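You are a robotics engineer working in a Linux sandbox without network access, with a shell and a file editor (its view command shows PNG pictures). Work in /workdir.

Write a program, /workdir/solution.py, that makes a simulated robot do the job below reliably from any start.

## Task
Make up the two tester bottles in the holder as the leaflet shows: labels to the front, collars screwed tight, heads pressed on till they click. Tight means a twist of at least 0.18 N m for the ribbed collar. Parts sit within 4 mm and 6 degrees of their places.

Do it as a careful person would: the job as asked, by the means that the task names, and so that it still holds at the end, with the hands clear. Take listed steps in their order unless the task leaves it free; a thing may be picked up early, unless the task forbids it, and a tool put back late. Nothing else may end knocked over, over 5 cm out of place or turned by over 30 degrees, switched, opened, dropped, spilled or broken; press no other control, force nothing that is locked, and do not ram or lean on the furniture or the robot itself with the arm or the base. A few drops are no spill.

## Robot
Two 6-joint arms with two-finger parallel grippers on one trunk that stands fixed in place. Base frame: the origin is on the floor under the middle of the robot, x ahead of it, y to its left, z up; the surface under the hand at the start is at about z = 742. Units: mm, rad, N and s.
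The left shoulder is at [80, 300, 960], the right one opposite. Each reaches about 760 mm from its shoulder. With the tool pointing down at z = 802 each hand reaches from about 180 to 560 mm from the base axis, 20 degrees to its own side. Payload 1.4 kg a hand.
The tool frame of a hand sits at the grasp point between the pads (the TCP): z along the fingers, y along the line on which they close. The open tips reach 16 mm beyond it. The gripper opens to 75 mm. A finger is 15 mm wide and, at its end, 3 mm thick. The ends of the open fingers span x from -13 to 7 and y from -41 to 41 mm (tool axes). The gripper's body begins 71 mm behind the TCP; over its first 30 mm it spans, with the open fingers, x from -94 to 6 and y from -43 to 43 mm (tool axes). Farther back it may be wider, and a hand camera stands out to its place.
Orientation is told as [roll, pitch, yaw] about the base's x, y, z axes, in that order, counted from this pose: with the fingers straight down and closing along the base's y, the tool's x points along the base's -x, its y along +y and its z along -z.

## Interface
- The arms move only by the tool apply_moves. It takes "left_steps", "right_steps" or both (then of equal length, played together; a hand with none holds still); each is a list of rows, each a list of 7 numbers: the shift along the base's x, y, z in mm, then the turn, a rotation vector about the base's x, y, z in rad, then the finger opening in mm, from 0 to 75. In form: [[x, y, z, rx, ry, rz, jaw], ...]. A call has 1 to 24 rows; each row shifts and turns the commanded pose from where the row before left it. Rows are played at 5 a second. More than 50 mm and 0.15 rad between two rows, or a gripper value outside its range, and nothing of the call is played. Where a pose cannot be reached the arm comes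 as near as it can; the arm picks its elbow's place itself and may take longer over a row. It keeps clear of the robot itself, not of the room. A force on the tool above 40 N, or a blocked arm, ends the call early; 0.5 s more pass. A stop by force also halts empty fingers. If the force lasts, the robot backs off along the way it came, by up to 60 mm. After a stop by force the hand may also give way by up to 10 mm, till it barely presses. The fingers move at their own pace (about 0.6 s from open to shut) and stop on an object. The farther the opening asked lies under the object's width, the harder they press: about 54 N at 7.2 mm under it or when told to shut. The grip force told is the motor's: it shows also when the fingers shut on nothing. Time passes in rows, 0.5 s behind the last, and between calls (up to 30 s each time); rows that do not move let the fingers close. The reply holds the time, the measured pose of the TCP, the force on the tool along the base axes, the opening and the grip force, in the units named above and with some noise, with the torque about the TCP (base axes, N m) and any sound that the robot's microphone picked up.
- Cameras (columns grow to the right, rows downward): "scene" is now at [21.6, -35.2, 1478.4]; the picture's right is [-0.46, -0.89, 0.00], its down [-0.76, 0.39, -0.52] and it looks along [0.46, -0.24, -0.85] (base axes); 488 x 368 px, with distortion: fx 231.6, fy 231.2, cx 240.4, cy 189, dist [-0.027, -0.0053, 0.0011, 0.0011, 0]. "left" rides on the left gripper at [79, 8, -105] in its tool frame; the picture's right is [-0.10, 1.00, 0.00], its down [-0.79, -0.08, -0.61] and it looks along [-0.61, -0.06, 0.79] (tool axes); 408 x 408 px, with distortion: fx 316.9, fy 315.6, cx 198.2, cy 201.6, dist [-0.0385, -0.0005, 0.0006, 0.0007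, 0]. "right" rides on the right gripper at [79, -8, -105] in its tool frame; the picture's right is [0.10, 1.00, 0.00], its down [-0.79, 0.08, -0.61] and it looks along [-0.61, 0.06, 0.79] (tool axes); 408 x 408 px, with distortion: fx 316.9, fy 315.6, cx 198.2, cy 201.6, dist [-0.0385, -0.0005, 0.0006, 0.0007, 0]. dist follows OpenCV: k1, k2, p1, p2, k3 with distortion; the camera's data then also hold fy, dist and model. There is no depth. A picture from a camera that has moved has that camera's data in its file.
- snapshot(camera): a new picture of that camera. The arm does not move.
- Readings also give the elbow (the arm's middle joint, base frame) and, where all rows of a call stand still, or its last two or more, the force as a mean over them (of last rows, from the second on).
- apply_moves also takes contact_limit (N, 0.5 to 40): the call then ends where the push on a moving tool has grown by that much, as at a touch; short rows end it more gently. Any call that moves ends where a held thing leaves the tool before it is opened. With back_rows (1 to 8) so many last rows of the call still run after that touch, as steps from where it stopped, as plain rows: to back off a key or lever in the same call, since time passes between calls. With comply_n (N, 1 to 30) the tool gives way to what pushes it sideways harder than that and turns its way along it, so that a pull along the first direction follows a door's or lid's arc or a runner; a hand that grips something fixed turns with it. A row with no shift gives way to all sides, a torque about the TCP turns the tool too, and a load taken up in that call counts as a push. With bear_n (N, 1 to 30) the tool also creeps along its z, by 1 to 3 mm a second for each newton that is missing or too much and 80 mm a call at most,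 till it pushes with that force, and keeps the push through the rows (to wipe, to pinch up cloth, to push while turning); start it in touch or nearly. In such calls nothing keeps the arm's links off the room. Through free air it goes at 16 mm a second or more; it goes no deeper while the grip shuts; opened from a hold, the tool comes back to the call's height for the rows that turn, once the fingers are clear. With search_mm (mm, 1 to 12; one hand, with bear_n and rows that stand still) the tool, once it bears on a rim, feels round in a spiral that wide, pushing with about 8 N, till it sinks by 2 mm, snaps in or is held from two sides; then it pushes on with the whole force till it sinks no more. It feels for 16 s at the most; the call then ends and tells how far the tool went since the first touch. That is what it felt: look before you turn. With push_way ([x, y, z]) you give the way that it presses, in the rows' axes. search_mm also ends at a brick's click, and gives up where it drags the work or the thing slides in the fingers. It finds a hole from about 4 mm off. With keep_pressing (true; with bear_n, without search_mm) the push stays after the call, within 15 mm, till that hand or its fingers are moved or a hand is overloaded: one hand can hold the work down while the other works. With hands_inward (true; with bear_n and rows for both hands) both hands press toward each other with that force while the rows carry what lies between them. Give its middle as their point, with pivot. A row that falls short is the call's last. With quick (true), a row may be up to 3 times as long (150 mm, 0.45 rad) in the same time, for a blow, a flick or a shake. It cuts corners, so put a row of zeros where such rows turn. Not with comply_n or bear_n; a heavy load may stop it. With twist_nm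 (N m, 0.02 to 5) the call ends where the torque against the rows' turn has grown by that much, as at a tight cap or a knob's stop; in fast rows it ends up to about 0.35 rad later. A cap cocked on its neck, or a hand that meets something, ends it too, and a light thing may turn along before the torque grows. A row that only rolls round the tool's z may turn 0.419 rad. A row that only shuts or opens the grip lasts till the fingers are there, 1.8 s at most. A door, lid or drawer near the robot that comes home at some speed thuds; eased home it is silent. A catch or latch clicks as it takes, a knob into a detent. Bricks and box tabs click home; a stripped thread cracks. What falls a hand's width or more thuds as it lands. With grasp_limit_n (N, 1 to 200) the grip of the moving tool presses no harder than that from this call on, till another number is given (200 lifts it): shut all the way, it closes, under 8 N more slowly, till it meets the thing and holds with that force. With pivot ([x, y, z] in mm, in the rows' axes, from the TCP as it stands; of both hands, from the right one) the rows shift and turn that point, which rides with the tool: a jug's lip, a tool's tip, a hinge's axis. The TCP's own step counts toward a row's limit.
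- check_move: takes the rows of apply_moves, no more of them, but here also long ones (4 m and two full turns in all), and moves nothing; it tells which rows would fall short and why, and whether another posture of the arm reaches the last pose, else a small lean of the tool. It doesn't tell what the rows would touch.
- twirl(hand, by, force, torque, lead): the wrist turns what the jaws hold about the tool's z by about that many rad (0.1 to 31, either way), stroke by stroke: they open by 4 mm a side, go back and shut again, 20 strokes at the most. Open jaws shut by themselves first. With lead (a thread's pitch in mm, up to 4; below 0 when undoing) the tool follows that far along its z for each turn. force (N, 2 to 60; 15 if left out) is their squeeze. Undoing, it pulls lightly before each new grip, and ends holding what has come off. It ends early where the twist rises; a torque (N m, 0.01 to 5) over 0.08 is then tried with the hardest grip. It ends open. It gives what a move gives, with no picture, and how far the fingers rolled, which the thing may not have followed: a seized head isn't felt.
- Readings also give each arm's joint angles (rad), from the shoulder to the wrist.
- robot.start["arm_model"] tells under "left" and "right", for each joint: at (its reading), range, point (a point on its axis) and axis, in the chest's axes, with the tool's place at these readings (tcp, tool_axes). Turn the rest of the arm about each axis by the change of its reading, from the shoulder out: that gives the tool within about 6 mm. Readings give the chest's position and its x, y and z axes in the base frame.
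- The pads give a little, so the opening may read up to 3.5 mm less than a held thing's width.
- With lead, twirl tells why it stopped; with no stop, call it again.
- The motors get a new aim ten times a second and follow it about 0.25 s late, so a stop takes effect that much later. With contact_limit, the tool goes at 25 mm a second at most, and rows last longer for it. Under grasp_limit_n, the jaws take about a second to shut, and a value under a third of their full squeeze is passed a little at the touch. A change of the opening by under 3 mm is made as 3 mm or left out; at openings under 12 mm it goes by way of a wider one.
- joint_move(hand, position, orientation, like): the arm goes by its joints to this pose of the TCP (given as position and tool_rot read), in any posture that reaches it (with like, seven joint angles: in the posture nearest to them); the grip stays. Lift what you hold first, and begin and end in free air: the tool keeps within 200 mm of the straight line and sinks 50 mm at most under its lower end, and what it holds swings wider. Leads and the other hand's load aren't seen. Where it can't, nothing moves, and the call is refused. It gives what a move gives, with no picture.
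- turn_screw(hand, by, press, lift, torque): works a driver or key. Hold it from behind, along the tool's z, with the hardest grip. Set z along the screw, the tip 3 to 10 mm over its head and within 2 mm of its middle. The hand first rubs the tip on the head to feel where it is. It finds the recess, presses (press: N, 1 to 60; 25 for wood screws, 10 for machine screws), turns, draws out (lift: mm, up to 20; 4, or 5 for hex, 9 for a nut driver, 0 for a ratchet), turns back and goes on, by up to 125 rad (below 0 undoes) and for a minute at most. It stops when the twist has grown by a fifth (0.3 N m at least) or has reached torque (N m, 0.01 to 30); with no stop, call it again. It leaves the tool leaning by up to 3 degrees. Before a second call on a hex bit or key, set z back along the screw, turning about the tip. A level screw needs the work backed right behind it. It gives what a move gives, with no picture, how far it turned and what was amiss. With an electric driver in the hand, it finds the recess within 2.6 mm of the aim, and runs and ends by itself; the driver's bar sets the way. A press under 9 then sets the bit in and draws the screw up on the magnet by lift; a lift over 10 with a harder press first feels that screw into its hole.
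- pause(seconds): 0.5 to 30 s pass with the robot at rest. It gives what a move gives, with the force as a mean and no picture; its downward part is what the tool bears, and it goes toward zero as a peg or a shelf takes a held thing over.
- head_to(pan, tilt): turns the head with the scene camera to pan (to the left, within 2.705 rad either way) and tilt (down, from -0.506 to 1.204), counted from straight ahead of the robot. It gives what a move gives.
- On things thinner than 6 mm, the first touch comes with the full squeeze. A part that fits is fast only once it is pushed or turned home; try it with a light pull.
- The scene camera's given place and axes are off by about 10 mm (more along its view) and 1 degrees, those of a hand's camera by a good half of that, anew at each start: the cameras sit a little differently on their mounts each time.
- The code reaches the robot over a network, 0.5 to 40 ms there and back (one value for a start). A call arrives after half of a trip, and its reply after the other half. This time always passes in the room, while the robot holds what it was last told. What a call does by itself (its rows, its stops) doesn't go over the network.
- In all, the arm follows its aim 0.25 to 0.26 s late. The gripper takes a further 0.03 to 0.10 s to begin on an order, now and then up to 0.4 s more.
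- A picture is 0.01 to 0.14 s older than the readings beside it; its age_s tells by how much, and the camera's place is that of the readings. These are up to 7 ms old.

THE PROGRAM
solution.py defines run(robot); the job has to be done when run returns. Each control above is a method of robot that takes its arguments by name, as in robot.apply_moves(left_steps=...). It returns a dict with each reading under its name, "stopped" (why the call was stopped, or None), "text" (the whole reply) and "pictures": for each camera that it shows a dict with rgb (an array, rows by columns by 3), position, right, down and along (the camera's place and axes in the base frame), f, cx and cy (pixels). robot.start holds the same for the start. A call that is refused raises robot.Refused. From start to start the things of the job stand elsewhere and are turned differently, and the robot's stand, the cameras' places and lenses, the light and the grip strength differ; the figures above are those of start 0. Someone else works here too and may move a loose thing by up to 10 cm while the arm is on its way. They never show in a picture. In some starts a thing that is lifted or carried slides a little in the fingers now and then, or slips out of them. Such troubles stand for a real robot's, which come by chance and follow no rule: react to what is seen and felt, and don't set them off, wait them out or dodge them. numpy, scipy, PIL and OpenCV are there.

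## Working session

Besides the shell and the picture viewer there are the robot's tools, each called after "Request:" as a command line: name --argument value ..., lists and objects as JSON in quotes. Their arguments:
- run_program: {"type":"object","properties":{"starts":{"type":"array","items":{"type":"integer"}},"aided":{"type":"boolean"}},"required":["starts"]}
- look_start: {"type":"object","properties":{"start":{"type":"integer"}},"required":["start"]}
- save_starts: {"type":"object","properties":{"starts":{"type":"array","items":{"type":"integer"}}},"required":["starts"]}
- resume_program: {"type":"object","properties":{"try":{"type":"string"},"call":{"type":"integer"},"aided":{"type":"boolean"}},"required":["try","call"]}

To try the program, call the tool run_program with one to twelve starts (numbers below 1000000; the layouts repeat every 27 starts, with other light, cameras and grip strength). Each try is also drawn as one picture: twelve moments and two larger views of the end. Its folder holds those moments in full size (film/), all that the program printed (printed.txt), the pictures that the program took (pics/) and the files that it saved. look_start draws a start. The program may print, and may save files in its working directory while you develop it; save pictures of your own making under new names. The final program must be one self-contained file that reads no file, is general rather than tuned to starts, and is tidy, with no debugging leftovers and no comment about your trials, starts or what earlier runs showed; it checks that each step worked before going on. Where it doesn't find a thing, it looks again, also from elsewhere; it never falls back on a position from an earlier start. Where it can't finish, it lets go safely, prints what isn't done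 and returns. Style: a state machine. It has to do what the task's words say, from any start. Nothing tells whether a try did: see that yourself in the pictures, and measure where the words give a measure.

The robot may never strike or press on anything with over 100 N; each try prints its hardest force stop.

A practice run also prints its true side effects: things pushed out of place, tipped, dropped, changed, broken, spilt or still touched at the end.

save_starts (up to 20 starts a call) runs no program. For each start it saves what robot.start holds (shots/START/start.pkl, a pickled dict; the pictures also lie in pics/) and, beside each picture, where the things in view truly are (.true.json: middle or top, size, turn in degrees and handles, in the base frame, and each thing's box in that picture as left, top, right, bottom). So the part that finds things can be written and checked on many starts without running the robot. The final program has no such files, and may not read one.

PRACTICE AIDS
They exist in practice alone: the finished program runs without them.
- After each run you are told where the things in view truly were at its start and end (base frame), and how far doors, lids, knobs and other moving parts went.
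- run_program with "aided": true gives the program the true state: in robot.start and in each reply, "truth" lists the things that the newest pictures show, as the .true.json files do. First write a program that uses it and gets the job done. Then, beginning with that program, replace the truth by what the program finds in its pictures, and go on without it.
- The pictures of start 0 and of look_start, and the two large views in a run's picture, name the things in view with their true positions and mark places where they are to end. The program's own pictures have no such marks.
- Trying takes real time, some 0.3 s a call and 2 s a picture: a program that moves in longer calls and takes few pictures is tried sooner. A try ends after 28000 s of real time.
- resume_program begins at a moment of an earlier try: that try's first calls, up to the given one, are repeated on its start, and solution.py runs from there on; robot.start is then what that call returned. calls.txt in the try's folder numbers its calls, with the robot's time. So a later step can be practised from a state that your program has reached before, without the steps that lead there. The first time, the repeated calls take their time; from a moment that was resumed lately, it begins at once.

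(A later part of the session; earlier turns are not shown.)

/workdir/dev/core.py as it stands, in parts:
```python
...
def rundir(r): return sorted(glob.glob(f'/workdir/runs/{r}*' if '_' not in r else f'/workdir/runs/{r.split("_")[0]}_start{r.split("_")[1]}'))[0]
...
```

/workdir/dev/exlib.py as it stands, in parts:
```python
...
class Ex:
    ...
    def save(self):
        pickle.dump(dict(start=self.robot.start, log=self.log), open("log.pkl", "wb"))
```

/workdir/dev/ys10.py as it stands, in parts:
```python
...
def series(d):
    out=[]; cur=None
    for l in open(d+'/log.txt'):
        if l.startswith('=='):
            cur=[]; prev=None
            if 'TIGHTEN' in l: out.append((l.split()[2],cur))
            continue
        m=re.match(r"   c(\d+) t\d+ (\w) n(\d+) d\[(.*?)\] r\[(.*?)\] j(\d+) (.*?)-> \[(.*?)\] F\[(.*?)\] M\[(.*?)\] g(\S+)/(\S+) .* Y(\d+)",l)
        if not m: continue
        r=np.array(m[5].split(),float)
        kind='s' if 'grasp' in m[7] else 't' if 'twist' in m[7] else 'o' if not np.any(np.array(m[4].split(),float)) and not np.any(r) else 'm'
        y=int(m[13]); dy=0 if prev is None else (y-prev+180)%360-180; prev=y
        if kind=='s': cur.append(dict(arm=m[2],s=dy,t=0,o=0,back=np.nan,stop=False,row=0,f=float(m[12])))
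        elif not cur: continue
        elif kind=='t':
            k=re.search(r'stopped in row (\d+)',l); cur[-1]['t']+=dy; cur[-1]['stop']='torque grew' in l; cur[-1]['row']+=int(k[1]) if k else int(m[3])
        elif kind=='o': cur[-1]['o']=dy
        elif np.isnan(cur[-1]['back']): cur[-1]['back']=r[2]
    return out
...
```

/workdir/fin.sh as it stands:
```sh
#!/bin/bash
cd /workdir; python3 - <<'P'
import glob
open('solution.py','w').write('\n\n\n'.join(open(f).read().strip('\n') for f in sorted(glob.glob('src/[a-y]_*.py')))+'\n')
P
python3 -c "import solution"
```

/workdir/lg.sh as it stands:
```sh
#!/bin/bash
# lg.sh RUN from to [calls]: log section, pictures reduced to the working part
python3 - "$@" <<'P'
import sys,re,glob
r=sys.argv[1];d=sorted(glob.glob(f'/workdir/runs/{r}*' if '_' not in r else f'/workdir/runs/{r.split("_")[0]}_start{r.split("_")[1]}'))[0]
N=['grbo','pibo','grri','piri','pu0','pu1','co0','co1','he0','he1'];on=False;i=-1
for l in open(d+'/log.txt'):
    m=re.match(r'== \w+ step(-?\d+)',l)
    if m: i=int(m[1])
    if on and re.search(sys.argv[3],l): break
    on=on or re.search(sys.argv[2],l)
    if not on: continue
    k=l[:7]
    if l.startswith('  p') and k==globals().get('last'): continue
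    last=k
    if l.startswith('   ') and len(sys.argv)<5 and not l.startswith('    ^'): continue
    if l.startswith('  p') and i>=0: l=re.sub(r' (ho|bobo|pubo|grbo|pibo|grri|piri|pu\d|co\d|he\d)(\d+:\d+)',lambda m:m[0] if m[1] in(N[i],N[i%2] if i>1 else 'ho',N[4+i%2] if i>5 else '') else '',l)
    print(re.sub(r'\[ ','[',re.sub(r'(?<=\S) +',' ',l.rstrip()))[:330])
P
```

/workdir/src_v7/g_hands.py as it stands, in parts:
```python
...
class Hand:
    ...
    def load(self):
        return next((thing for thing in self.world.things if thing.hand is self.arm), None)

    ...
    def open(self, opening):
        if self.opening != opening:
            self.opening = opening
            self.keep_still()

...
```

```bash
cd /workdir && ./lg.sh 042_9128 'TIGHTEN step7' 'CARRY step8' c | grep -v lag | sed -E 's/-> \[[^]]*\]//; s/stopped in row/S/' | cut -c1-190 | tail -32 | head -22; cd dev; python3 - <<'P'
from core import *
for n in range(176,184):
    c,_,T=pickle.load(open(rundir('042_9128')+f'/st/p{n:03d}.pkl','rb'))
    print(n,c,[(x['name'][:8],x['yaw']) for x in T if np.linalg.norm(np.array(x['centre'][:2])-(423,-144))<15])
P
```

```text
   c463 t649 r n2 d[1.3 -0. 0.6] r[0.1 0.4 2.3] j48  F[-3. -0.3 -0.5] M[-0.03, -0.01, 0.01] g48.2/0.1 Y343
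   c464 t651 r n3 d[0. 0. 0.] r[0. 0. 0.] j0 {'grasp_limit_n': 45}  F[0.8 -0.3 0. ] M[-0.02, 0.04, -0.05] g30.9/41.5 Y343
   c465 t652 r n24 d[-2.1 2. -1.1] r[-0.9 0.6 -44.5] j0 {'twist_nm': 0.38}  F[-3. -0.8 0.2] M[0.03, -0.02, 0.04] g30.9/41.7 S 4 (right hand): the torque grew by the amount asked; th Y344
   c466 t653 r n2 d[0. 0. 0.] r[0. 0. 0.] j48  F[-2.4 -0.9 -0.3] M[0.04, 0.0, 0.01] g48.0/0.0 Y336
   c467 t654 r n2 d[1.2 -0.7 -0.5] r[-0.1 0.1 1.6] j48  F[-5.8 -0.4 -1.4] M[0.03, -0.02, -0.04] g48.0/0.1 Y336
   c468 t656 r n3 d[0. 0. 0.] r[0. 0. 0.] j0 {'grasp_limit_n': 45}  F[-0.9 0.1 -0.3] M[0.02, 0.0, 0.03] g30.9/41.9 Y336
   c469 t657 r n24 d[-2.4 1.7 -1.1] r[-0.9 0.6 -44.6] j0 {'twist_nm': 0.38}  F[-2.5 -0.1 -0.5] M[0.02, 0.0, 0.09] g30.9/42.6 S 5 (right hand): the torque grew by the amount asked; th Y337
   c470 t658 r n2 d[0. 0. 0.] r[0. 0. 0.] j48  F[-0.1 -0.4 -0.9] M[0.01, 0.01, 0.02] g47.9/0.0 Y337
   c471 t659 r n2 d[1. -0.1 1.2] r[0.2 0.1 2. ] j48  F[1.9 0.3 -0.5] M[-0.01, -0.11, -0.01] g47.9/0.2 Y337
   c472 t661 r n3 d[0. 0. 0.] r[0. 0. 0.] j0 {'grasp_limit_n': 45}  F[-0.7 0.5 0.9] M[0.03, 0.02, 0.01] g30.1/42.7 Y327
   c473 t664 r n24 d[-2.3 2. -1.2] r[-0.8 0.6 -44.5] j0 {'twist_nm': 0.38}  F[-2.1 -0.6 -0.6] M[0.04, -0.02, 0.04] g30.1/42.8 S 8 (right hand): the torque grew by the amount asked; th Y335
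   c474 t665 r n2 d[0. 0. 0.] r[0. 0. 0.] j48  F[2.1 -0.4 0.8] M[0.03, 0.0, 0.01] g48.2/0.0 Y335
   c475 t666 r n3 d[1.6 -1.4 0.1] r[0.1 0.2 11.3] j48  F[-0.5 -0.2 -1.2] M[-0.02, -0.06, -0.06] g48.2/0.1 Y335
   c476 t668 r n3 d[0. 0. 0.] r[0. 0. 0.] j0 {'grasp_limit_n': 45}  F[1.7 1.6 1.3] M[-0.06, -0.03, -0.03] g30.9/42.0 Y335
   c477 t669 r n24 d[-2.4 2.2 -1. ] r[-0.8 0.6 -44.5] j0 {'twist_nm': 0.38}  F[-2.6 -0.2 -0.6] M[0.02, -0.01, 0.05] g30.9/43.0 S 4 (right hand): the torque grew by the amount asked; th Y337
   c478 t670 r n2 d[0. 0. 0.] r[0. 0. 0.] j48  F[2.8 0.2 1. ] M[0.0, 0.02, 0.05] g47.9/0.1 Y337
   c479 t672 r n5 d[-3.9 -13.7 42.2] r[0.2 0.1 -0.2] j48  F[-2.7 1.2 -2.5] M[0.02, -0.04, -0.04] g47.9/0.1 Y337
  p176 r pibo85:95 pu167:79 co1120:91 seat[0.4 -0.1 0.5] ax[-0. -0.2] btilt0.2 T[-3.7 3.6 9.7] T[-4.3 3.7 9.3]
== CHOOSE step7 collar call480 cpu65
  p177 s pibo48:83 pu18:59 co120:78 T[-3.9 3.6 8.4]/19 T[-4.3 4. 9.3]
== PICK step8 head call481 cpu65
   c482 t680 r n2 d[0. 0. 0.] r[0. 0. 0.] j32  F[1.8 1.2 0. ] M[-0.04, 0.03, -0.03] g31.9/0.0
176 right [('pink bot', -102.0), ('pink nec', -146.0), ('pump', -63.0), ('ribbed c', -79.0)]
177 scene [('pink bot', -102.0), ('pink nec', -146.0), ('pump', -63.0), ('ribbed c', -79.0)]
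178 right [('pink bot', -102.0), ('pink nec', -146.0), ('pump', -63.0), ('ribbed c', -79.0)]
179 right [('pink bot', -102.0), ('pink nec', -146.0), ('pump', -63.0), ('ribbed c', -79.0)]
180 right [('pink bot', -102.0), ('pink nec', -146.0), ('pump', -63.0), ('ribbed c', -79.0)]
181 scene [('pink bot', -102.0), ('pink nec', -146.0), ('pump', -63.0), ('ribbed c', -79.0)]
182 left [('pink bot', -99.0), ('pink nec', -139.0), ('pump', -56.0), ('ribbed c', -68.0)]
183 right [('pink bot', -99.0), ('pink nec', -139.0), ('pump', -56.0), ('ribbed c', -68.0)]
```

```bash
cd /workdir && ./lg.sh 042_9128 'p181' 'p183' c | cut -c1-230; cat dev/e13.py | head -40; ls runs | awk -F_ '{print $1}' | uniq -c | awk '$1<3{printf "%s ",$2}'
```

```text
  p181 s grbo49:74 pu013:78 he022:85 inhand[-0.9 -0. 6.9] a[-29. -0.] T[-1.6 3.2 7.6]/2 T[-4.2 4.1 8.8]
== CARRY step8 head call491 cpu73
   c492 t696 r n24 d[95. 303.7 187.5] r[0.3 3.3 -1.9] j0 -> [454.3 -112.5 975.7] F[-4.7 -2.3 -2.5] M[0.03, -0.05, 0.03] g23.0/26.9
   c493 t697 r n3 d[-15.1 67.6 2.5] r[-0.6 -1.9 0.2] j0 -> [437.4 -45.8 979.8] F[-0.1 0.3 -0.4] M[0.04, 0.01, 0.1] g23.0/27.0
   c494 t701 l n18 d[138.4 -425.7 -69.5] r[-4.6 -32.5 -110.2] j75 -> [377. 78.5 964.1] F[-1. 0.7 1.4] M[0.08, 0.07, 0.07] g75.0/0.1
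  p182 l grbo163:95 pu042:81 he038:80 seat[-0.7 -0.3 24.2] ax[-0.2 -1.6] yaw-1.2 btilt0.2 inhand[-1.4 -0. 5.9] a[-28.6 -1.4] T[-3. 4.4 9. ]/2 T[-4. 4.9 8.8]
def EXPERIMENT(job):
    self=job; step, world = self.step, self.world
    arm, tools = self.planner.stroke(step)
    grips, swept = inverse(step.goal) @ tools, np.abs(np.unwrap(heading(tools)) - heading(tools[0]))
    self.transfer = Transfer(arm, step.hold, grips[0])
    hand, proud = self.hand, np.clip(origin(step.offset)[2], 0, step.proud)
    self.helper.park()
    hand.open(min(hand.opening, step.hold.opening))
    hand.travel(backed_off(shift(proud * Z) @ tools[0]))
    hand.open(step.hold.opening)
    self.eyes.look(arm.name)
    hand.move(shift(proud * Z) @ step.goal @ grips[0])
    self.eyes.look(arm.name)
    log('TRUTH', hand.reply.get('truth'))
    def note(tag):
        _L['truth']=hand.reply['truth']; a,b,h=_true(step.part),_true(step.base),_true(world.holder)
        log(f"@@ {tag} Y{(b['yaw']-a['yaw'])%360:.0f} b{b['yaw']} t{b.get('tilt')} c{a['centre']} h{h and h['yaw']} hand{heading(arm.read_pose)/DEG:.1f} {origin(arm.read_pose)} g{arm.gap}/{hand.reply[arm.name+'_finger_force']} M{hand.reply[arm.name+'_moment']}")
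    resisted=False; n=0
    while n<100:
        heights = np.maximum(proud - swept / (2 * np.pi) * THREAD_PITCH, 0)
        tools = shift(heights[:, None] * Z) @ step.goal @ grips
        k='ABABC'[n//2%5] if resisted else 'A'
        if k=='B': hand.shut(5); note('B touch')
        hand.shut(FIRM_GRIP); note(k+' shut')
        start = arm.pose
        if k!='C':
            resisted = hand.twist(shift(-0.7 * Z * (proud > 0)) @ tools, *(PROVING if resisted else SCREWING)); note(k+' twist')
            if n<2: log(hand.reply['text'])
        turned = -heading(arm.pose @ inverse(start))
        if k=='B': hand.shut(5); note('B relax')
        hand.open(step.hold.opening); note(k+' open')
        proud = 0.0 if resisted else heights[-1]
        hand.follow(arm.solve(shift(proud * Z) @ step.goal @ grips[swept <= max(turned, 0)][::-1]), 45); note(k+' back')
        n+=resisted or n>0
002 004 006 008 009 010 011 012 013 014 015 016 017 018 019 020 021 022 023 026 028 030 031 041 043 045 
```

```bash
cd /workdir && ./fin.sh && cmp solution.py runs/044_start200/solution.py && echo same
```

```text
same
```

Request:
run_program --starts '[212,213,214,215,216,217,218,219,220,221,222,223]' --aided false

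```text
start 212: the program ran to its end; ended at 889 s after 603 calls; force stops 0; side effects: none; picture: runs/046_start212/film.png
truly, at the start (base frame, mm): green bottle middle [450.0, 308.0, 825.0], turned -84.0 degrees; green neck ring middle [322.0, 435.0, 749.0], turned 70.0 degrees; pump middle [563.0, -79.0, 850.0], turned -77.0 degrees; pink bottle middle [422.0, 446.0, 825.0], turned 119.0 degrees; pink neck ring middle [433.0, 367.0, 751.0], turned 4.0 degrees; pump middle [578.0, -147.0, 850.0], turned -77.0 degrees; ribbed collar middle [468.0, -56.0, 755.0], turned -77.0 degrees; pump head middle [478.0, -159.0, 756.0], turned -77.0 degrees; ribbed collar middle [479.0, -107.0, 755.0], turned -77.0 degrees; pump head middle [489.0, -208.0, 756.0], turned -77.0 degrees; pump board middle [524.0, -124.0, 821.0], turned -77.0 degrees; bottle holder middle [439.0, 118.0, 763.0], turned -77.0 degrees; bottle board middle [405.0, 354.0, 741.0], turned -84.0 degrees; teal t-shirt middle [785.0, -279.0, 765.0], its own corners (two of the hem, then the upper outer ends) [[850.0, -283.0, 739.0], [803.0, -204.0, 739.0], [767.0, -185.0, 738.0], [846.0, -350.0, 738.0]], the middle of its top edge [683.0, -281.0, 739.0], 20% lying open
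truly, at the end (base frame, mm): green bottle middle [432.0, 169.0, 829.0], turned -77.0 degrees; green neck ring middle [433.0, 169.0, 883.0], turned -7.0 degrees; pump middle [432.0, 169.0, 854.0], turned -12.0 degrees; pink bottle middle [454.0, 70.0, 829.0], turned -77.0 degrees; pink neck ring middle [453.0, 70.0, 883.0], turned -45.0 degrees; pump middle [454.0, 71.0, 854.0], turned -48.0 degrees; ribbed collar middle [432.0, 169.0, 904.0], turned -75.0 degrees; pump head middle [419.0, 166.0, 948.0], turned -76.0 degrees; ribbed collar middle [454.0, 70.0, 904.0], turned -95.0 degrees; pump head middle [442.0, 68.0, 948.0], turned -78.0 degrees; bottle board middle [405.0, 354.0, 741.0], turned -84.0 degrees; orange towel middle [568.0, 614.0, 764.0], its own corners [[641.0, 509.0, 739.0], [523.0, 613.0, 741.0], [600.0, 662.0, 774.0], [620.0, 546.0, 780.0]], 17% lying open
pink bottle for the holder: it is not where it was
Both testers are made up.

start 213: the program ran to its end; ended at 797 s after 583 calls; force stops 0; side effects: none; picture: runs/046_start213/film.png
truly, at the start (base frame, mm): green bottle middle [496.0, 183.0, 823.0], turned -110.0 degrees; green neck ring middle [453.0, 244.0, 749.0], turned 50.0 degrees; pump middle [582.0, -216.0, 848.0], turned -83.0 degrees; pink bottle middle [545.0, 286.0, 823.0], turned -157.0 degrees; pink neck ring middle [411.0, 186.0, 749.0], turned 27.0 degrees; pump middle [591.0, -285.0, 848.0], turned -83.0 degrees; ribbed collar middle [489.0, -184.0, 753.0], turned -83.0 degrees; pump head middle [490.0, -287.0, 754.0], turned -83.0 degrees; ribbed collar middle [496.0, -236.0, 753.0], turned -83.0 degrees; pump head middle [496.0, -337.0, 754.0], turned -83.0 degrees; bottle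 board middle [475.0, 243.0, 739.0], turned -110.0 degrees
truly, at the end (base frame, mm): green bottle middle [475.0, 42.0, 827.0], turned -83.0 degrees; green neck ring middle [476.0, 42.0, 881.0], turned 26.0 degrees; pump middle [475.0, 42.0, 852.0], turned -16.0 degrees; pink bottle middle [488.0, -56.0, 827.0], turned -83.0 degrees; pink neck ring middle [487.0, -56.0, 881.0], turned 14.0 degrees; pump middle [487.0, -56.0, 852.0], turned -49.0 degrees; ribbed collar middle [488.0, -56.0, 902.0], turned -77.0 degrees; pump head middle [463.0, 40.0, 946.0], turned -83.0 degrees; ribbed collar middle [475.0, 42.0, 902.0], turned -132.0 degrees; pump head middle [474.0, -58.0, 946.0], turned -82.0 degrees
Both testers are made up.

start 214: the program ran to its end; ended at 850 s after 612 calls; force stops 0; side effects: none; picture: runs/046_start214/film.png
truly, at the start (base frame, mm): green bottle middle [485.0, 176.0, 837.0], turned 3.0 degrees; green neck ring middle [452.0, 308.0, 763.0], turned 104.0 degrees; pump middle [544.0, -234.0, 862.0], turned -89.0 degrees; pink bottle middle [510.0, 275.0, 837.0], turned -97.0 degrees; pink neck ring middle [405.0, 191.0, 763.0], turned 26.0 degrees; pump middle [545.0, -304.0, 862.0], turned -89.0 degrees; ribbed collar middle [456.0, -193.0, 767.0], turned -89.0 degrees; pump head middle [444.0, -295.0, 768.0], turned -89.0 degrees; ribbed collar middle [457.0, -245.0, 767.0], turned -89.0 degrees; pump head middle [445.0, -345.0, 768.0], turned -89.0 degrees; pump board middle [497.0, -270.0, 833.0], turned -89.0 degrees; bottle board middle [465.0, 230.0, 753.0], turned -97.0 degrees; bottle holder middle [463.0, -16.0, 775.0], turned -89.0 degrees; orange towel middle [693.0, 443.0, 775.0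], its own corners [[742.0, 325.0, 750.0], [648.0, 451.0, 752.0], [734.0, 483.0, 786.0], [729.0, 366.0, 791.0]], 17% lying open; teal t-shirt middle [720.0, -476.0, 777.0], its own corners (two of the hem, then the upper outer ends) [[783.0, -493.0, 750.0], [753.0, -406.0, 750.0], [723.0, -380.0, 750.0], [765.0, -558.0, 750.0]], the middle of its top edge [620.0, -456.0, 751.0], 20% lying open
truly, at the end (base frame, mm): green bottle middle [468.0, 35.0, 841.0], turned -89.0 degrees; green neck ring middle [467.0, 34.0, 895.0], turned 80.0 degrees; pump middle [468.0, 35.0, 866.0], turned -55.0 degrees; pink bottle middle [469.0, -66.0, 841.0], turned -89.0 degrees; pink neck ring middle [468.0, -67.0, 895.0], turned -20.0 degrees; pump middle [469.0, -66.0, 866.0], turned -25.0 degrees; ribbed collar middle [468.0, 35.0, 916.0], turned -91.0 degrees; pump head middle [455.0, 35.0, 960.0], turned -91.0 degrees; ribbed collar middle [469.0, -66.0, 916.0], turned -23.0 degrees; pump head middle [456.0, -66.0, 960.0], turned -89.0 degrees
pink ring for the pink bottle: it is not where it was
Both testers are made up.

start 215: the program ran to its end; ended at 905 s after 589 calls; force stops 0; side effects: none; picture: runs/046_start215/film.png
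truly, at the start (base frame, mm): green bottle middle [552.0, 47.0, 829.0], turned -104.0 degrees; green neck ring middle [444.0, 165.0, 752.0], turned 83.0 degrees; pump middle [459.0, -357.0, 854.0], turned -104.0 degrees; pink bottle middle [581.0, 157.0, 829.0], turned -33.0 degrees; pink neck ring middle [458.0, 94.0, 755.0], turned -171.0 degrees; pump middle [442.0, -425.0, 854.0], turned -104.0 degrees; ribbed collar middle [369.0, -274.0, 759.0], turned 1.0 degrees; pump head middle [346.0, -390.0, 760.0], turned -104.0 degrees; ribbed collar middle [371.0, -345.0, 759.0], turned -104.0 degrees; pump head middle [332.0, -460.0, 760.0], turned 61.0 degrees; pump board middle [404.0, -380.0, 825.0], turned -104.0 degrees; bottle holder middle [437.0, -125.0, 767.0], turned -104.0 degrees; bottle board middle [525.0, 105.0, 745.0], turned -104.0 degrees
truly, at the end (base frame, mm): green bottle middle [453.0, -78.0, 833.0], turned -104.0 degrees; green neck ring middle [452.0, -77.0, 887.0], turned 81.0 degrees; pump middle [454.0, -79.0, 858.0], turned -60.0 degrees; pink bottle middle [429.0, -175.0, 833.0], turned -105.0 degrees; pink neck ring middle [429.0, -175.0, 887.0], turned 158.0 degrees; pump middle [430.0, -175.0, 858.0], turned -68.0 degrees; ribbed collar middle [453.0, -78.0, 908.0], turned -18.0 degrees; pump head middle [441.0, -75.0, 952.0], turned -105.0 degrees; ribbed collar middle [429.0, -175.0, 908.0], turned -93.0 degrees; pump head middle [417.0, -172.0, 952.0], turned -104.0 degrees; pump board middle [404.0, -379.0, 825.0], turned -104.0 degrees; teal t-shirt middle [566.0, -636.0, 769.0], its own corners (two of the hem, then the upper outer ends) [[623.0, -669.0, 743.0], [616.0, -577.0, 743.0], [594.0, -544.0, 742.0], [589.0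, -727.0, 742.0]], the middle of its top edge [475.0, -591.0, 743.0], 20% lying open
collar for the green bottle: it is not where it was
Both testers are made up.

start 216: the program ran to its end; ended at 747 s after 521 calls; force stops 0; side effects: none; picture: runs/046_start216/film.png
truly, at the start (base frame, mm): green bottle middle [530.0, -23.0, 831.0], turned 27.0 degrees; green neck ring middle [397.0, 76.0, 754.0], turned -99.0 degrees; pump middle [417.0, -440.0, 856.0], turned -104.0 degrees; pink bottle middle [531.0, 63.0, 831.0], turned -104.0 degrees; pink neck ring middle [371.0, -28.0, 753.0], turned 112.0 degrees; pump middle [400.0, -508.0, 856.0], turned -104.0 degrees; ribbed collar middle [342.0, -377.0, 761.0], turned -104.0 degrees; pump head middle [305.0, -473.0, 762.0], turned -104.0 degrees; ribbed collar middle [329.0, -428.0, 761.0], turned -104.0 degrees; pump head middle [293.0, -522.0, 762.0], turned -104.0 degrees; pump board middle [362.0, -462.0, 827.0], turned -104.0 degrees; bottle holder middle [393.0, -207.0, 769.0], turned -104.0 degrees; bottle board middle [480.0, 23.0, 747.0], turned -104.0 degrees
truly, at the end (base frame, mm): green bottle middle [409.0, -160.0, 835.0], turned -104.0 degrees; green neck ring middle [408.0, -160.0, 889.0], turned -78.0 degrees; pump middle [410.0, -161.0, 860.0], turned -61.0 degrees; pink bottle middle [385.0, -258.0, 835.0], turned -104.0 degrees; pink neck ring middle [385.0, -258.0, 889.0], turned 108.0 degrees; pump middle [386.0, -258.0, 860.0], turned -53.0 degrees; ribbed collar middle [409.0, -160.0, 910.0], turned -19.0 degrees; pump head middle [373.0, -255.0, 954.0], turned -104.0 degrees; ribbed collar middle [386.0, -258.0, 910.0], turned -44.0 degrees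; pump head middle [397.0, -158.0, 954.0], turned -104.0 degrees; pump board middle [362.0, -462.0, 827.0], turned -104.0 degrees; bottle holder middle [393.0, -207.0, 769.0], turned -104.0 degrees
Both testers are made up.

start 217: the program ran to its end; ended at 878 s after 644 calls; force stops 0; side effects: none; picture: runs/046_start217/film.png
truly, at the start (base frame, mm): green bottle middle [578.0, 166.0, 827.0], turned -107.0 degrees; green neck ring middle [472.0, 256.0, 750.0], turned -87.0 degrees; pump middle [498.0, -234.0, 851.0], turned -102.0 degrees; pink bottle middle [608.0, 261.0, 827.0], turned -107.0 degrees; pink neck ring middle [524.0, 217.0, 753.0], turned 19.0 degrees; pump middle [483.0, -303.0, 851.0], turned -102.0 degrees; ribbed collar middle [426.0, -142.0, 755.0], turned -21.0 degrees; pump head middle [387.0, -271.0, 758.0], turned -102.0 degrees; ribbed collar middle [410.0, -225.0, 757.0], turned -102.0 degrees; pump head middle [376.0, -320.0, 758.0], turned -102.0 degrees; pump board middle [444.0, -259.0, 823.0], turned -102.0 degrees; bottle holder middle [467.0, -3.0, 765.0], turned -102.0 degrees
truly, at the end (base frame, mm): green bottle middle [482.0, 44.0, 831.0], turned -102.0 degrees; green neck ring middle [481.0, 44.0, 885.0], turned -137.0 degrees; pump middle [482.0, 44.0, 855.0], turned -53.0 degrees; pink bottle middle [461.0, -52.0, 831.0], turned -102.0 degrees; pink neck ring middle [460.0, -52.0, 885.0], turned -34.0 degrees; pump middle [461.0, -52.0, 855.0], turned -73.0 degrees; ribbed collar middle [461.0, -52.0, 906.0], turned -87.0 degrees; pump head middle [469.0, 47.0, 950.0], turned -101.0 degrees; ribbed collar middle [482.0, 44.0, 906.0], turned -74.0 degrees; pump head middle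 [449.0, -50.0, 950.0], turned -102.0 degrees; pump board middle [444.0, -258.0, 823.0], turned -102.0 degrees
pink ring for the pink bottle: it is not where it was
Both testers are made up.

start 218: the program ran to its end; ended at 812 s after 559 calls; force stops 0; side effects: none; picture: runs/046_start218/film.png
truly, at the start (base frame, mm): green bottle middle [524.0, 74.0, 820.0], turned -97.0 degrees; green neck ring middle [427.0, 152.0, 746.0], turned -75.0 degrees; pump middle [465.0, -324.0, 845.0], turned -100.0 degrees; pink bottle middle [558.0, 203.0, 820.0], turned -174.0 degrees; pink neck ring middle [410.0, 77.0, 746.0], turned -163.0 degrees; pump middle [453.0, -393.0, 845.0], turned -100.0 degrees; ribbed collar middle [386.0, -266.0, 750.0], turned -100.0 degrees; pump head middle [375.0, -382.0, 749.0], turned 78.0 degrees; ribbed collar middle [377.0, -318.0, 750.0], turned -100.0 degrees; pump head middle [346.0, -414.0, 751.0], turned -100.0 degrees; pump board middle [412.0, -350.0, 816.0], turned -100.0 degrees; bottle holder middle [427.0, -94.0, 758.0], turned -100.0 degrees; bottle board middle [490.0, 129.0, 736.0], turned -97.0 degrees
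truly, at the end (base frame, mm): green bottle middle [440.0, -46.0, 824.0], turned -100.0 degrees; green neck ring middle [440.0, -46.0, 878.0], turned -92.0 degrees; pump middle [441.0, -46.0, 849.0], turned -67.0 degrees; pink bottle middle [423.0, -144.0, 824.0], turned -101.0 degrees; pink neck ring middle [424.0, -144.0, 878.0], turned -174.0 degrees; pump middle [422.0, -143.0, 849.0], turned -61.0 degrees; ribbed collar middle [423.0, -144.0, 899.0], turned -82.0 degrees; pump head middle [410.0, -141.0, 943.0], turned -100.0 degrees; ribbed collar middle [440.0, -46.0, 899.0], turned -128.0 degrees; pump head middle [428.0, -44.0, 943.0], turned -100.0 degrees; pump board middle [412.0, -350.0, 816.0], turned -100.0 degrees
Both testers are made up.

start 219: the program ran to its end; ended at 799 s after 585 calls; force stops 0; side effects: none; picture: runs/046_start219/film.png
truly, at the start (base frame, mm): green bottle middle [513.0, 99.0, 821.0], turned -90.0 degrees; green neck ring middle [457.0, 159.0, 747.0], turned 156.0 degrees; pump middle [523.0, -308.0, 846.0], turned -90.0 degrees; pink bottle middle [513.0, 199.0, 821.0], turned -90.0 degrees; pink neck ring middle [415.0, 93.0, 747.0], turned -1.0 degrees; ribbed collar middle [435.0, -264.0, 751.0], turned -90.0 degrees; pump head middle [422.0, -366.0, 752.0], turned -90.0 degrees; ribbed collar middle [435.0, -316.0, 751.0], turned -90.0 degrees; pump head middle [421.0, -416.0, 752.0], turned -90.0 degrees; pump board middle [475.0, -343.0, 817.0], turned -90.0 degrees; bottle holder middle [443.0, -83.0, 759.0], turned -89.0 degrees; bottle board middle [473.0, 149.0, 737.0], turned -90.0 degrees
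truly, at the end (base frame, mm): green bottle middle [446.0, -33.0, 825.0], turned -89.0 degrees; green neck ring middle [445.0, -32.0, 879.0], turned 127.0 degrees; pump middle [447.0, -33.0, 850.0], turned -56.0 degrees; pink bottle middle [449.0, -134.0, 825.0], turned -89.0 degrees; pink neck ring middle [448.0, -132.0, 879.0], turned -17.0 degrees; pump middle [448.0, -134.0, 850.0], turned -60.0 degrees; ribbed collar middle [446.0, -33.0, 900.0], turned -52.0 degrees; pump head middle [434.0, -34.0, 945.0], turned -89.0 degrees; ribbed collar middle [449.0, -134.0, 900.0], turned -23.0 degrees; pump head middle [435.0, -134.0, 945.0], turned -90.0 degrees; pump board middle [475.0, -343.0, 817.0], turned -90.0 degrees
Both testers are made up.

start 220: the program ran to its end; ended at 866 s after 666 calls; force stops 0; side effects: none; picture: runs/046_start220/film.png
truly, at the start (base frame, mm): green bottle middle [517.0, 232.0, 825.0], turned -98.0 degrees; green neck ring middle [593.0, 375.0, 743.0], turned -10.0 degrees; pump middle [508.0, -159.0, 850.0], turned -92.0 degrees; pink bottle middle [504.0, 359.0, 825.0], turned -87.0 degrees; pink neck ring middle [447.0, 383.0, 751.0], turned -13.0 degrees; pump middle [505.0, -229.0, 850.0], turned -92.0 degrees; ribbed collar middle [441.0, -89.0, 755.0], turned -141.0 degrees; pump head middle [405.0, -215.0, 756.0], turned -92.0 degrees; ribbed collar middle [419.0, -165.0, 755.0], turned -92.0 degrees; pump head middle [403.0, -265.0, 756.0], turned -92.0 degrees; pump board middle [458.0, -193.0, 821.0], turned -92.0 degrees; teal t-shirt middle [671.0, -410.0, 765.0], its own corners (two of the hem, then the upper outer ends) [[733.0, -430.0, 739.0], [707.0, -342.0, 739.0],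 [678.0, -314.0, 739.0], [712.0, -493.0, 739.0]], the middle of its top edge [572.0, -385.0, 739.0], 20% lying open; bottle holder middle [438.0, 63.0, 763.0], turned -92.0 degrees; bottle board middle [467.0, 307.0, 741.0], turned -87.0 degrees
truly, at the end (base frame, mm): green bottle middle [444.0, 113.0, 829.0], turned -92.0 degrees; green neck ring middle [443.0, 113.0, 883.0], turned -42.0 degrees; pump middle [444.0, 113.0, 854.0], turned -60.0 degrees; pink bottle middle [441.0, 13.0, 829.0], turned -92.0 degrees; pink neck ring middle [440.0, 13.0, 883.0], turned -79.0 degrees; pump middle [441.0, 13.0, 854.0], turned -56.0 degrees; ribbed collar middle [444.0, 113.0, 904.0], turned -116.0 degrees; pump head middle [431.0, 113.0, 949.0], turned -91.0 degrees; ribbed collar middle [441.0, 13.0, 904.0], turned -77.0 degrees; pump head middle [428.0, 14.0, 949.0], turned -92.0 degrees; bottle board middle [467.0, 307.0, 741.0], turned -87.0 degrees
Both testers are made up.

start 221: the program ran to its end; ended at 1192 s after 759 calls; force stops 0; side effects: none; picture: runs/046_start221/film.png
truly, at the start (base frame, mm): green bottle middle [518.0, 7.0, 826.0], turned -99.0 degrees; green neck ring middle [589.0, 35.0, 744.0], turned 28.0 degrees; pink bottle middle [533.0, 106.0, 826.0], turned -99.0 degrees; pink neck ring middle [405.0, 110.0, 749.0], turned 148.0 degrees; pump middle [453.0, -474.0, 851.0], turned -99.0 degrees; ribbed collar middle [383.0, -349.0, 756.0], turned -99.0 degrees; pump head middle [355.0, -448.0, 757.0], turned -99.0 degrees; ribbed collar middle [376.0, -400.0, 756.0], turned -99.0 degrees; pump head middle [348.0, -497.0, 757.0], turned -99.0 degrees; pump board middle [411.0, -432.0, 822.0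], turned -99.0 degrees; bottle holder middle [420.0, -175.0, 764.0], turned -99.0 degrees; bottle board middle [486.0, 62.0, 742.0], turned -99.0 degrees
truly, at the end (base frame, mm): green bottle middle [432.0, -126.0, 830.0], turned -100.0 degrees; green neck ring middle [432.0, -126.0, 884.0], turned -7.0 degrees; pump middle [433.0, -126.0, 855.0], turned -23.0 degrees; pink bottle middle [417.0, -226.0, 830.0], turned -100.0 degrees; pink neck ring middle [417.0, -225.0, 884.0], turned 131.0 degrees; pump middle [417.0, -226.0, 855.0], turned -44.0 degrees; ribbed collar middle [432.0, -126.0, 905.0], turned -89.0 degrees; pump head middle [420.0, -124.0, 949.0], turned -100.0 degrees; ribbed collar middle [417.0, -226.0, 905.0], turned -48.0 degrees; pump head middle [404.0, -224.0, 949.0], turned -100.0 degrees; pump board middle [411.0, -432.0, 822.0], turned -99.0 degrees
collar for the green bottle: it did not go down tight
collar for the pink bottle: the right arm stopped in row 6 (right hand): the held thing left the tool; the commanded pose is now the measured one
Both testers are made up.

start 222: the program ran to its end; ended at 804 s after 578 calls; force stops 0; side effects: none; picture: runs/046_start222/film.png
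truly, at the start (base frame, mm): green bottle middle [579.0, 113.0, 818.0], turned -106.0 degrees; green neck ring middle [490.0, 258.0, 743.0], turned 74.0 degrees; pump middle [502.0, -284.0, 843.0], turned -104.0 degrees; pink bottle middle [606.0, 209.0, 818.0], turned -106.0 degrees; pink neck ring middle [546.0, 184.0, 744.0], turned -108.0 degrees; ribbed collar middle [415.0, -222.0, 748.0], turned 71.0 degrees; pump head middle [389.0, -317.0, 749.0], turned -104.0 degrees; ribbed collar middle [414.0, -271.0, 748.0], turned -104.0 degrees; pump head middle [377.0, -365.0, 749.0], turned -104.0 degrees; pump board middle [447.0, -306.0, 814.0], turned -104.0 degrees; bottle holder middle [479.0, -51.0, 756.0], turned -104.0 degrees
truly, at the end (base frame, mm): green bottle middle [495.0, -4.0, 822.0], turned -104.0 degrees; green neck ring middle [494.0, -4.0, 876.0], turned -42.0 degrees; pump middle [495.0, -4.0, 847.0], turned -107.0 degrees; pink bottle middle [471.0, -101.0, 822.0], turned -104.0 degrees; pink neck ring middle [470.0, -101.0, 876.0], turned -146.0 degrees; pump middle [471.0, -101.0, 847.0], turned -69.0 degrees; ribbed collar middle [495.0, -4.0, 897.0], turned 53.0 degrees; pump head middle [483.0, -1.0, 942.0], turned -105.0 degrees; ribbed collar middle [471.0, -101.0, 897.0], turned -142.0 degrees; pump head middle [459.0, -99.0, 941.0], turned -103.0 degrees; pump board middle [447.0, -306.0, 814.0], turned -104.0 degrees
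Both testers are made up.

start 223: the program ran to its end; ended at 784 s after 547 calls; force stops 1, the hardest at 40 N; side effects: none; picture: runs/046_start223/film.png
truly, at the start (base frame, mm): green bottle middle [517.0, -28.0, 830.0], turned -110.0 degrees; green neck ring middle [439.0, 117.0, 755.0], turned 18.0 degrees; pump middle [421.0, -430.0, 855.0], turned -104.0 degrees; pink bottle middle [552.0, 66.0, 830.0], turned -110.0 degrees; pink neck ring middle [441.0, -22.0, 756.0], turned -74.0 degrees; pump middle [404.0, -498.0, 855.0], turned -104.0 degrees; ribbed collar middle [346.0, -367.0, 760.0], turned -104.0 degrees; pump head middle [322.0, -468.0, 761.0], turned -83.0 degrees; ribbed collar middle [334.0, -417.0, 760.0], turned -104.0 degrees; pump head middle [297.0, -511.0, 761.0], turned -104.0 degrees; pump board middle [366.0, -452.0, 826.0], turned -104.0 degrees; bottle holder middle [398.0, -197.0, 768.0], turned -104.0 degrees; bottle board middle [497.0, 33.0, 746.0], turned -110.0 degrees
truly, at the end (base frame, mm): green bottle middle [414.0, -150.0, 834.0], turned -104.0 degrees; green neck ring middle [415.0, -151.0, 888.0], turned 62.0 degrees; pump middle [415.0, -151.0, 859.0], turned -46.0 degrees; pink bottle middle [390.0, -248.0, 834.0], turned -104.0 degrees; pink neck ring middle [389.0, -248.0, 888.0], turned -112.0 degrees; pump middle [391.0, -248.0, 859.0], turned -48.0 degrees; ribbed collar middle [390.0, -248.0, 909.0], turned -67.0 degrees; pump head middle [402.0, -147.0, 954.0], turned -104.0 degrees; ribbed collar middle [414.0, -150.0, 909.0], turned -57.0 degrees; pump head middle [378.0, -244.0, 953.0], turned -104.0 degrees; pump board middle [366.0, -452.0, 826.0], turned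 -104.0 degrees
collar for the green bottle: the right arm stopped in row 1 (right hand): the force on the tool passed its limit at 40 N (the readings are from after the stop); the commanded pose is now the measured one
Both testers are made up.
```

```bash
cd /workdir; for s in 214 215 216 217 218 219 220 221 222 223; do tail -1 runs/046_start$s/calls.txt; done | tr '\n' ';'; echo; ls runs/046_start223/pics/*.png | sed 's/.*\///; s/_\(.\).*/\1/' | tr '\n' ' '; echo; awk '{printf "%s", ($4=="snapshot")?"S":"."}' runs/046_start223/calls.txt; echo; awk '{printf "%s", ($4=="snapshot")?"S":"."}' runs/046_start221/calls.txt
```

```text
612 850.0 s apply_moves;589 904.9 s apply_moves;521 746.5 s apply_moves;644 878.1 s apply_moves;559 812.0 s apply_moves;585 798.9 s apply_moves;666 866.3 s apply_moves;759 1192.1 s apply_moves;578 804.4 s apply_moves;547 784.3 s apply_moves;
000l 000r 000s 003l 006l 009r 011r 014s 017l 019l 022l 024l 027l 031r 034r 037r 039r 042r 044r 047s 051r 053r 055r 059s 063l 064r 065l 067r 068l 070r 071l 073r 074l 077r 078l 080r 081l 086s 087l 088r 089s 093r 095r 097r 101s 105l 106r 107l 110r 111l 117r 118l 120r 121l 125s 126l 127r 128s 133r 135r 138r 142s 145l 146r 148l 150r 151l 153r 154l 159l 160r 161s 164r 166r 169r 172s 175l 176r 177l 181r 182l 184r 185l 189l 190r 191s 195r 198r 203r 206s 209l 210r 211l 217r 218l 220r 221l 225r 226l 228r 229l 234l 235r 236s 239r 241r 243r 247s 250l 251r 252l 254r 255l 257r 258l 263r 264l 266r 267l 271r 272l 274r 275l 279l 280r 281s 285r 287r 289r 293s 297l 298r 299l 301r 302l 304r 305l 308r 309l 311r 312l 314r 315l 317r 318l 322l 323r 324s 327r 329r 385s 388r 390r 416r 417s 419r 421r 423r 426s 429l 430r 431l 436r 437l 439r 440l 442r 443l 445r 446l 448r 449l 451r 452l 454r 455l 460l 461r 462s 465r 467r 519r 520s 523r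 525r 527r 530s 533l 534r 535l 537r 539r 540l 549l 550r 551s 554r 556r 558r 561s 564l 565r 566l 568r 572r 573l 575r 576l 586l 587r 
..S.S..S.S.S.S.S.S.S.S..S.S.S.S.S.S.S..S.S.S..S..SSS.SS.SS.SS.SS.SS...SSSS..S.S.S..S..SSS..SS....SS.SS...SSSS...S.S..S..S..SSS.SS.SS...SSS..S.S.S..S..SSS..SS.SS...SSS...S.S....S..S..SSS....SS.SS...SS.SS...SSS..S.S.S..S..SSS.SS.SS...SS.SS...SS.SS...SSS...S.S.S..S...SSS.SS.SS.SS.SS.SS.SS...SSS..S.S..................................................S..S.S........................SS.S.S.S..S..SSS....SS.SS.SS.SS.SS.SS.SS...SSS..S.S................................................SS..S.S.S..S..SSS.S.SS........SSS..S.S.S..S..SSS.S...SS.SS.........SS..
..S.S..S.S.S.S.S.S.S.S..S.S.S.S.S.S.S..S.S....S..S..SSS....SS.SS...SSSS..S.S.S..S..SSS.SS..SS.SS.SS.SS...SSSS...S.S..S..S...SSS.SS.SS...SSS...S.S.S..S...SSS..SS.SS...SSS...S.S...S..S..SSS...SS.SS...SS.SS...SSS..S.S.S..S..SSS..SS.SS...SS...SS.SS.SS.SS...SSS...S.S.S..S..SSS.SS..SS.SS...SS.SS.SS.SS.SS...SSS..S.S..............................................................................................................................................................S...S.S.S....................................................................SS..S.S.S..S....S..S.S.S.S..S.S.S..S..SSS...SS.SS...SS.SS.SS.SS.SS...SSS..S.S....................................................................SS..S.S..S..S..SSS.S.SS........SSS..S.S.S..S..SSS.S....SS........SS..
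```

View /workdir/runs/046_start221/film.png

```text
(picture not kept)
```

```bash
cd /workdir && cat > dev/st.py <<'P'
import sys,glob,re
for d in sorted(sum((glob.glob(f'/workdir/runs/{a}') for a in sys.argv[1:]),[])):
    C=[l.split() for l in open(d+'/calls.txt')];C=[(int(c[0]),float(c[1]),c[3]) for c in C if c[0].isdigit()]
    s=''.join('S' if c[2]=='snapshot' else '.' for c in C)
    for m in re.finditer(r'\.{18,}',s):
        a,b=m.span();print(d[-3:],C[a][0],' '.join(f"{C[i][1]-C[i-1][1]:.1f}" for i in range(a+1,b-1,4)))
P
python3 dev/st.py '046_*' '044_*'
```

```text
200 377 5.1 5.1 5.1 5.1 5.1 5.4 4.3 1.3 4.2 2.0 2.0 2.6 2.5 3.9 2.2 3.0 1.2
200 545 5.2 5.1 5.1 5.1 5.3 5.2 4.3 1.3 1.3 1.1 1.8 1.4
201 329 5.2 5.1 5.1 5.2 5.2 5.2 6.3 1.1 1.4 1.3 1.2 1.2
201 445 5.2 5.2 5.2 5.2 5.2 5.2 4.2 1.3 1.2 1.2 1.2 1.4
202 339 5.2 5.1 5.1 5.2 5.2 5.1 4.4 1.4 1.2 1.4 2.9 3.3 1.2
202 442 5.1 5.1 5.1 5.1 5.2 5.2 4.4 1.5 1.5 1.2 1.4 1.2
203 296 5.2 5.2 5.2 5.1 5.2 5.2 4.4 2.2 1.3 1.3 1.2 2.3 1.4
203 407 5.1 5.1 5.1 5.1 5.1 5.2 4.6 6.0 1.3 5.5 2.5 6.3 1.3 5.5 1.5 3.3 3.3 2.9 1.3
204 388 4.7 4.7 4.7 4.7 4.8 4.7 4.7 2.6 1.3 1.2 1.1 1.2 1.2
204 487 5.1 5.3 5.1 5.2 5.1 5.1 4.4 5.1 1.3 1.2 1.3 1.4 2.1 4.0 1.3 1.2 1.2 1.2 1.2
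205 347 5.1 5.2 5.1 5.2 5.3 5.2 4.8 1.2 1.3 2.2 4.3 3.1 1.7 4.1 4.2 3.9 3.0 1.7 3.7 2.1 1.2
205 489 5.2 5.1 5.3 5.1 5.1 5.1 4.3 5.6 1.3 1.2 1.4 2.5 1.2
206 359 5.1 5.1 5.2 5.1 5.2 5.2 4.7 2.9 1.1 1.4 1.1 1.1
206 457 5.2 5.1 5.2 5.2 5.2 5.1 4.3 3.0 1.7 5.0 1.4 1.2 1.5 1.2 2.1
207 331 5.2 5.2 5.2 5.2 5.2 5.1 4.3 1.2 1.2 1.3 1.2 1.2
207 446 5.1 5.1 5.2 5.2 5.1 5.1 4.2 5.1 1.5 1.2 1.2 1.3 1.3
208 578 5.2 5.1 5.2 5.1 5.1 5.2 4.4 1.4 1.3 2.0 6.0 1.2 1.2 1.3 1.2 1.3
208 710 4.8 4.8 4.7 4.7 4.7 4.7 4.7 2.8 4.0 4.0 1.4 1.9 1.2 1.2 1.9 1.8 1.8 1.9 1.9 2.8
209 316 5.1 5.2 5.1 5.1 5.1 5.1 4.5 2.0 1.2 1.3 2.3 1.2
209 431 5.1 5.3 5.1 5.1 5.1 5.1 4.8 1.2 1.2 4.0 1.5 1.3 1.2 1.1 1.3
210 311 5.1 5.1 5.1 5.1 5.1 5.1 4.2 1.4 1.3 1.2 1.2 1.2
210 412 4.8 4.8 4.7 4.7 4.7 4.7 4.7 3.5 5.5 1.3 1.4 1.9 2.4 1.5
211 359 4.8 4.7 4.7 4.8 4.9 4.8 4.8 2.7 1.4 1.2 5.3 1.2 1.1 1.2 1.6 2.1
211 475 5.1 5.2 5.2 5.1 5.2 5.2 4.2 3.1 3.5 5.1 2.1 2.9 3.1 7.3 1.7 1.9 1.7 1.6 1.5 1.5 1.5 1.6 1.6
212 341 5.2 5.1 5.2 5.1 5.2 5.1 4.2 1.4 4.9 2.8 1.4 3.4 3.9 4.6 2.5 1.2 1.4 1.2 2.0 1.2
212 469 5.3 5.1 5.1 5.1 5.2 5.2 4.3 1.3 2.2 1.2 3.1 3.9 1.2
213 326 5.1 5.1 5.1 5.1 5.1 5.1 4.1 2.3 2.9 3.7 1.3 2.7 4.3 2.6 1.7 1.9 2.7 2.8 1.1
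213 452 5.1 5.1 5.2 5.1 5.1 5.1 4.1 3.8 1.4 1.3 1.2 1.2 1.3
214 358 5.1 5.2 5.1 5.1 5.2 5.1 4.3 6.3 1.3 1.3 1.4 1.4 1.6
214 465 5.3 5.1 5.2 5.1 5.1 5.2 4.3 4.0 6.1 1.7 1.7 1.8 1.7 1.7
215 332 5.1 5.2 5.2 5.1 5.1 5.1 4.3 1.4 1.1 1.1 1.2 1.1
215 451 5.1 5.1 5.2 5.1 5.1 5.1 4.3 2.3 4.3 1.3 2.2 1.3
216 300 5.1 5.2 5.1 5.1 5.1 5.1 4.4 1.4 1.8 1.4 1.3 1.3
216 399 5.2 5.1 5.1 5.1 5.2 5.1 4.2 6.5 1.2 1.3 1.2 1.3 1.2
217 388 5.2 5.2 5.1 5.2 5.1 5.1 5.6 4.5 1.4 1.3 1.3 1.2 1.2
217 490 5.1 5.1 5.1 5.2 5.1 5.2 4.3 2.4 2.1 2.8 2.0 3.6 3.4 1.2 1.2 1.2 1.5 1.1
218 301 5.2 5.1 5.1 5.2 5.1 5.2 4.2 1.4 1.2 1.1 1.1 1.2
218 411 5.1 5.2 5.1 5.1 5.2 5.1 4.5 4.8 1.5 2.3 1.4 1.3 1.4
219 337 5.1 5.1 5.1 5.1 5.1 5.1 4.5 2.2 2.5 1.3 1.3 2.8 1.1 1.3 1.2 1.2 1.2
219 463 5.1 5.1 5.2 5.2 5.1 5.2 4.5 1.3 1.7 2.0 1.1 1.3
220 411 5.1 5.1 5.2 5.1 5.1 5.1 4.2 1.7 2.3 2.1 3.1 1.7
220 526 5.2 5.1 5.2 5.1 5.1 5.1 6.2 1.3 2.8 1.3 1.2 1.2
221 311 5.2 5.1 5.1 5.1 5.2 5.2 4.7 4.0 5.3 3.6 4.5 8.2 1.7 1.9 1.7 1.7 1.5 1.6 1.7 1.7 1.7 1.7 1.5 1.7 1.7 1.7 1.6 1.7 1.8 1.5 1.7 1.7 1.7 1.7 1.5 1.5 1.7 1.8 1.7
221 478 2.7 3.7 3.7 3.8 3.8 3.9 1.4 4.3 4.6 3.8 5.2 5.9 1.3 1.2 1.2 1.3 1.2
221 623 5.1 5.1 5.1 5.2 5.1 5.1 4.4 1.4 1.2 1.5 2.1 2.6 2.5 3.0 3.0 3.0 3.7
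222 353 5.3 5.1 5.1 5.1 5.1 5.1 6.0 4.6 1.1 2.4 1.6 1.5 1.5
222 463 5.2 5.2 5.1 5.2 5.1 5.1 4.3 3.3 3.1 1.2 1.3 1.3
223 298 5.2 5.1 5.1 5.2 5.1 5.1 4.6 1.5 3.6 5.3 3.6 0.9
223 354 4.4 1.3 1.2 1.3 1.2 1.2
223 429 5.2 5.1 5.1 5.1 5.1 5.1 4.4 1.2 1.3 1.9 1.5 1.2
```

```bash
cd /workdir && python3 - <<'P'
C=[l.split() for l in open('runs/046_start221/calls.txt')];C=[(int(c[0]),float(c[1]),c[3]) for c in C if c[0].isdigit()]
print(' '.join(f"{C[i][1]-C[i-1][1]:.1f}" for i in range(333,470)))
print();print(' '.join(f"{C[i][1]-C[i-1][1]:.1f}" for i in range(646,692)))
P
python3 - <<'P'
import glob,re
from PIL import Image
fs=sorted(glob.glob('/workdir/runs/046_start221/pics/*_right.png'))
n=[int(f.split('/')[-1][:3]) for f in fs];k=[i for i in range(1,len(n)) if n[i]-n[i-1]>40]
sel=[fs[j] for i in k for j in (i-1,i)];print([s[-14:] for s in sel])
W=Image.new('RGB',(408*3,408*2))
for i,f in enumerate(sel): W.paste(Image.open(f).rotate(180),(408*(i//2),408*(i%2)))
W.save('/tmp/m.png')
P
```

```text
3.7 1.8 4.7 1.1 3.2 2.4 4.0 1.1 1.1 1.8 5.3 1.1 1.6 1.7 3.6 1.1 1.1 1.7 4.5 1.2 1.1 1.5 8.2 3.9 1.1 2.4 1.7 1.3 1.1 1.2 1.9 1.3 1.1 1.0 1.7 1.4 1.1 0.9 1.7 3.3 1.1 1.4 1.5 4.1 1.1 1.3 1.6 3.6 1.1 1.2 1.7 4.1 1.1 1.3 1.7 4.1 1.1 1.4 1.7 3.6 1.1 1.2 1.7 3.6 1.1 1.4 1.5 3.6 1.2 1.1 1.7 3.6 1.2 1.3 1.7 3.7 1.2 1.3 1.7 3.7 1.1 1.3 1.6 4.1 1.2 1.3 1.7 3.7 1.1 1.3 1.8 3.6 1.1 1.4 1.5 3.6 1.6 1.3 1.7 4.5 1.2 1.3 1.7 3.7 1.2 1.3 1.7 3.2 1.1 1.2 1.7 3.8 1.1 1.4 1.5 3.7 1.1 1.4 1.5 3.6 1.2 1.3 1.7 3.7 1.1 1.1 1.8 4.3 1.2 1.3 1.7 4.4 1.1 1.4 1.5 0.0 1.2

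1.7 4.4 1.1 2.8 1.7 1.4 1.2 0.9 1.7 1.2 1.2 0.9 1.9 1.5 1.2 0.9 1.7 2.1 1.3 0.9 2.0 2.6 1.1 1.0 1.7 2.5 1.2 0.9 2.1 3.0 1.1 0.9 1.8 3.0 1.2 1.1 1.7 3.0 1.1 1.1 1.8 3.7 1.3 1.5 0.1 0.3
['/340_right.png', '/511_right.png', '/519_right.png', '/591_right.png', '/667_right.png', '/738_right.png']
```

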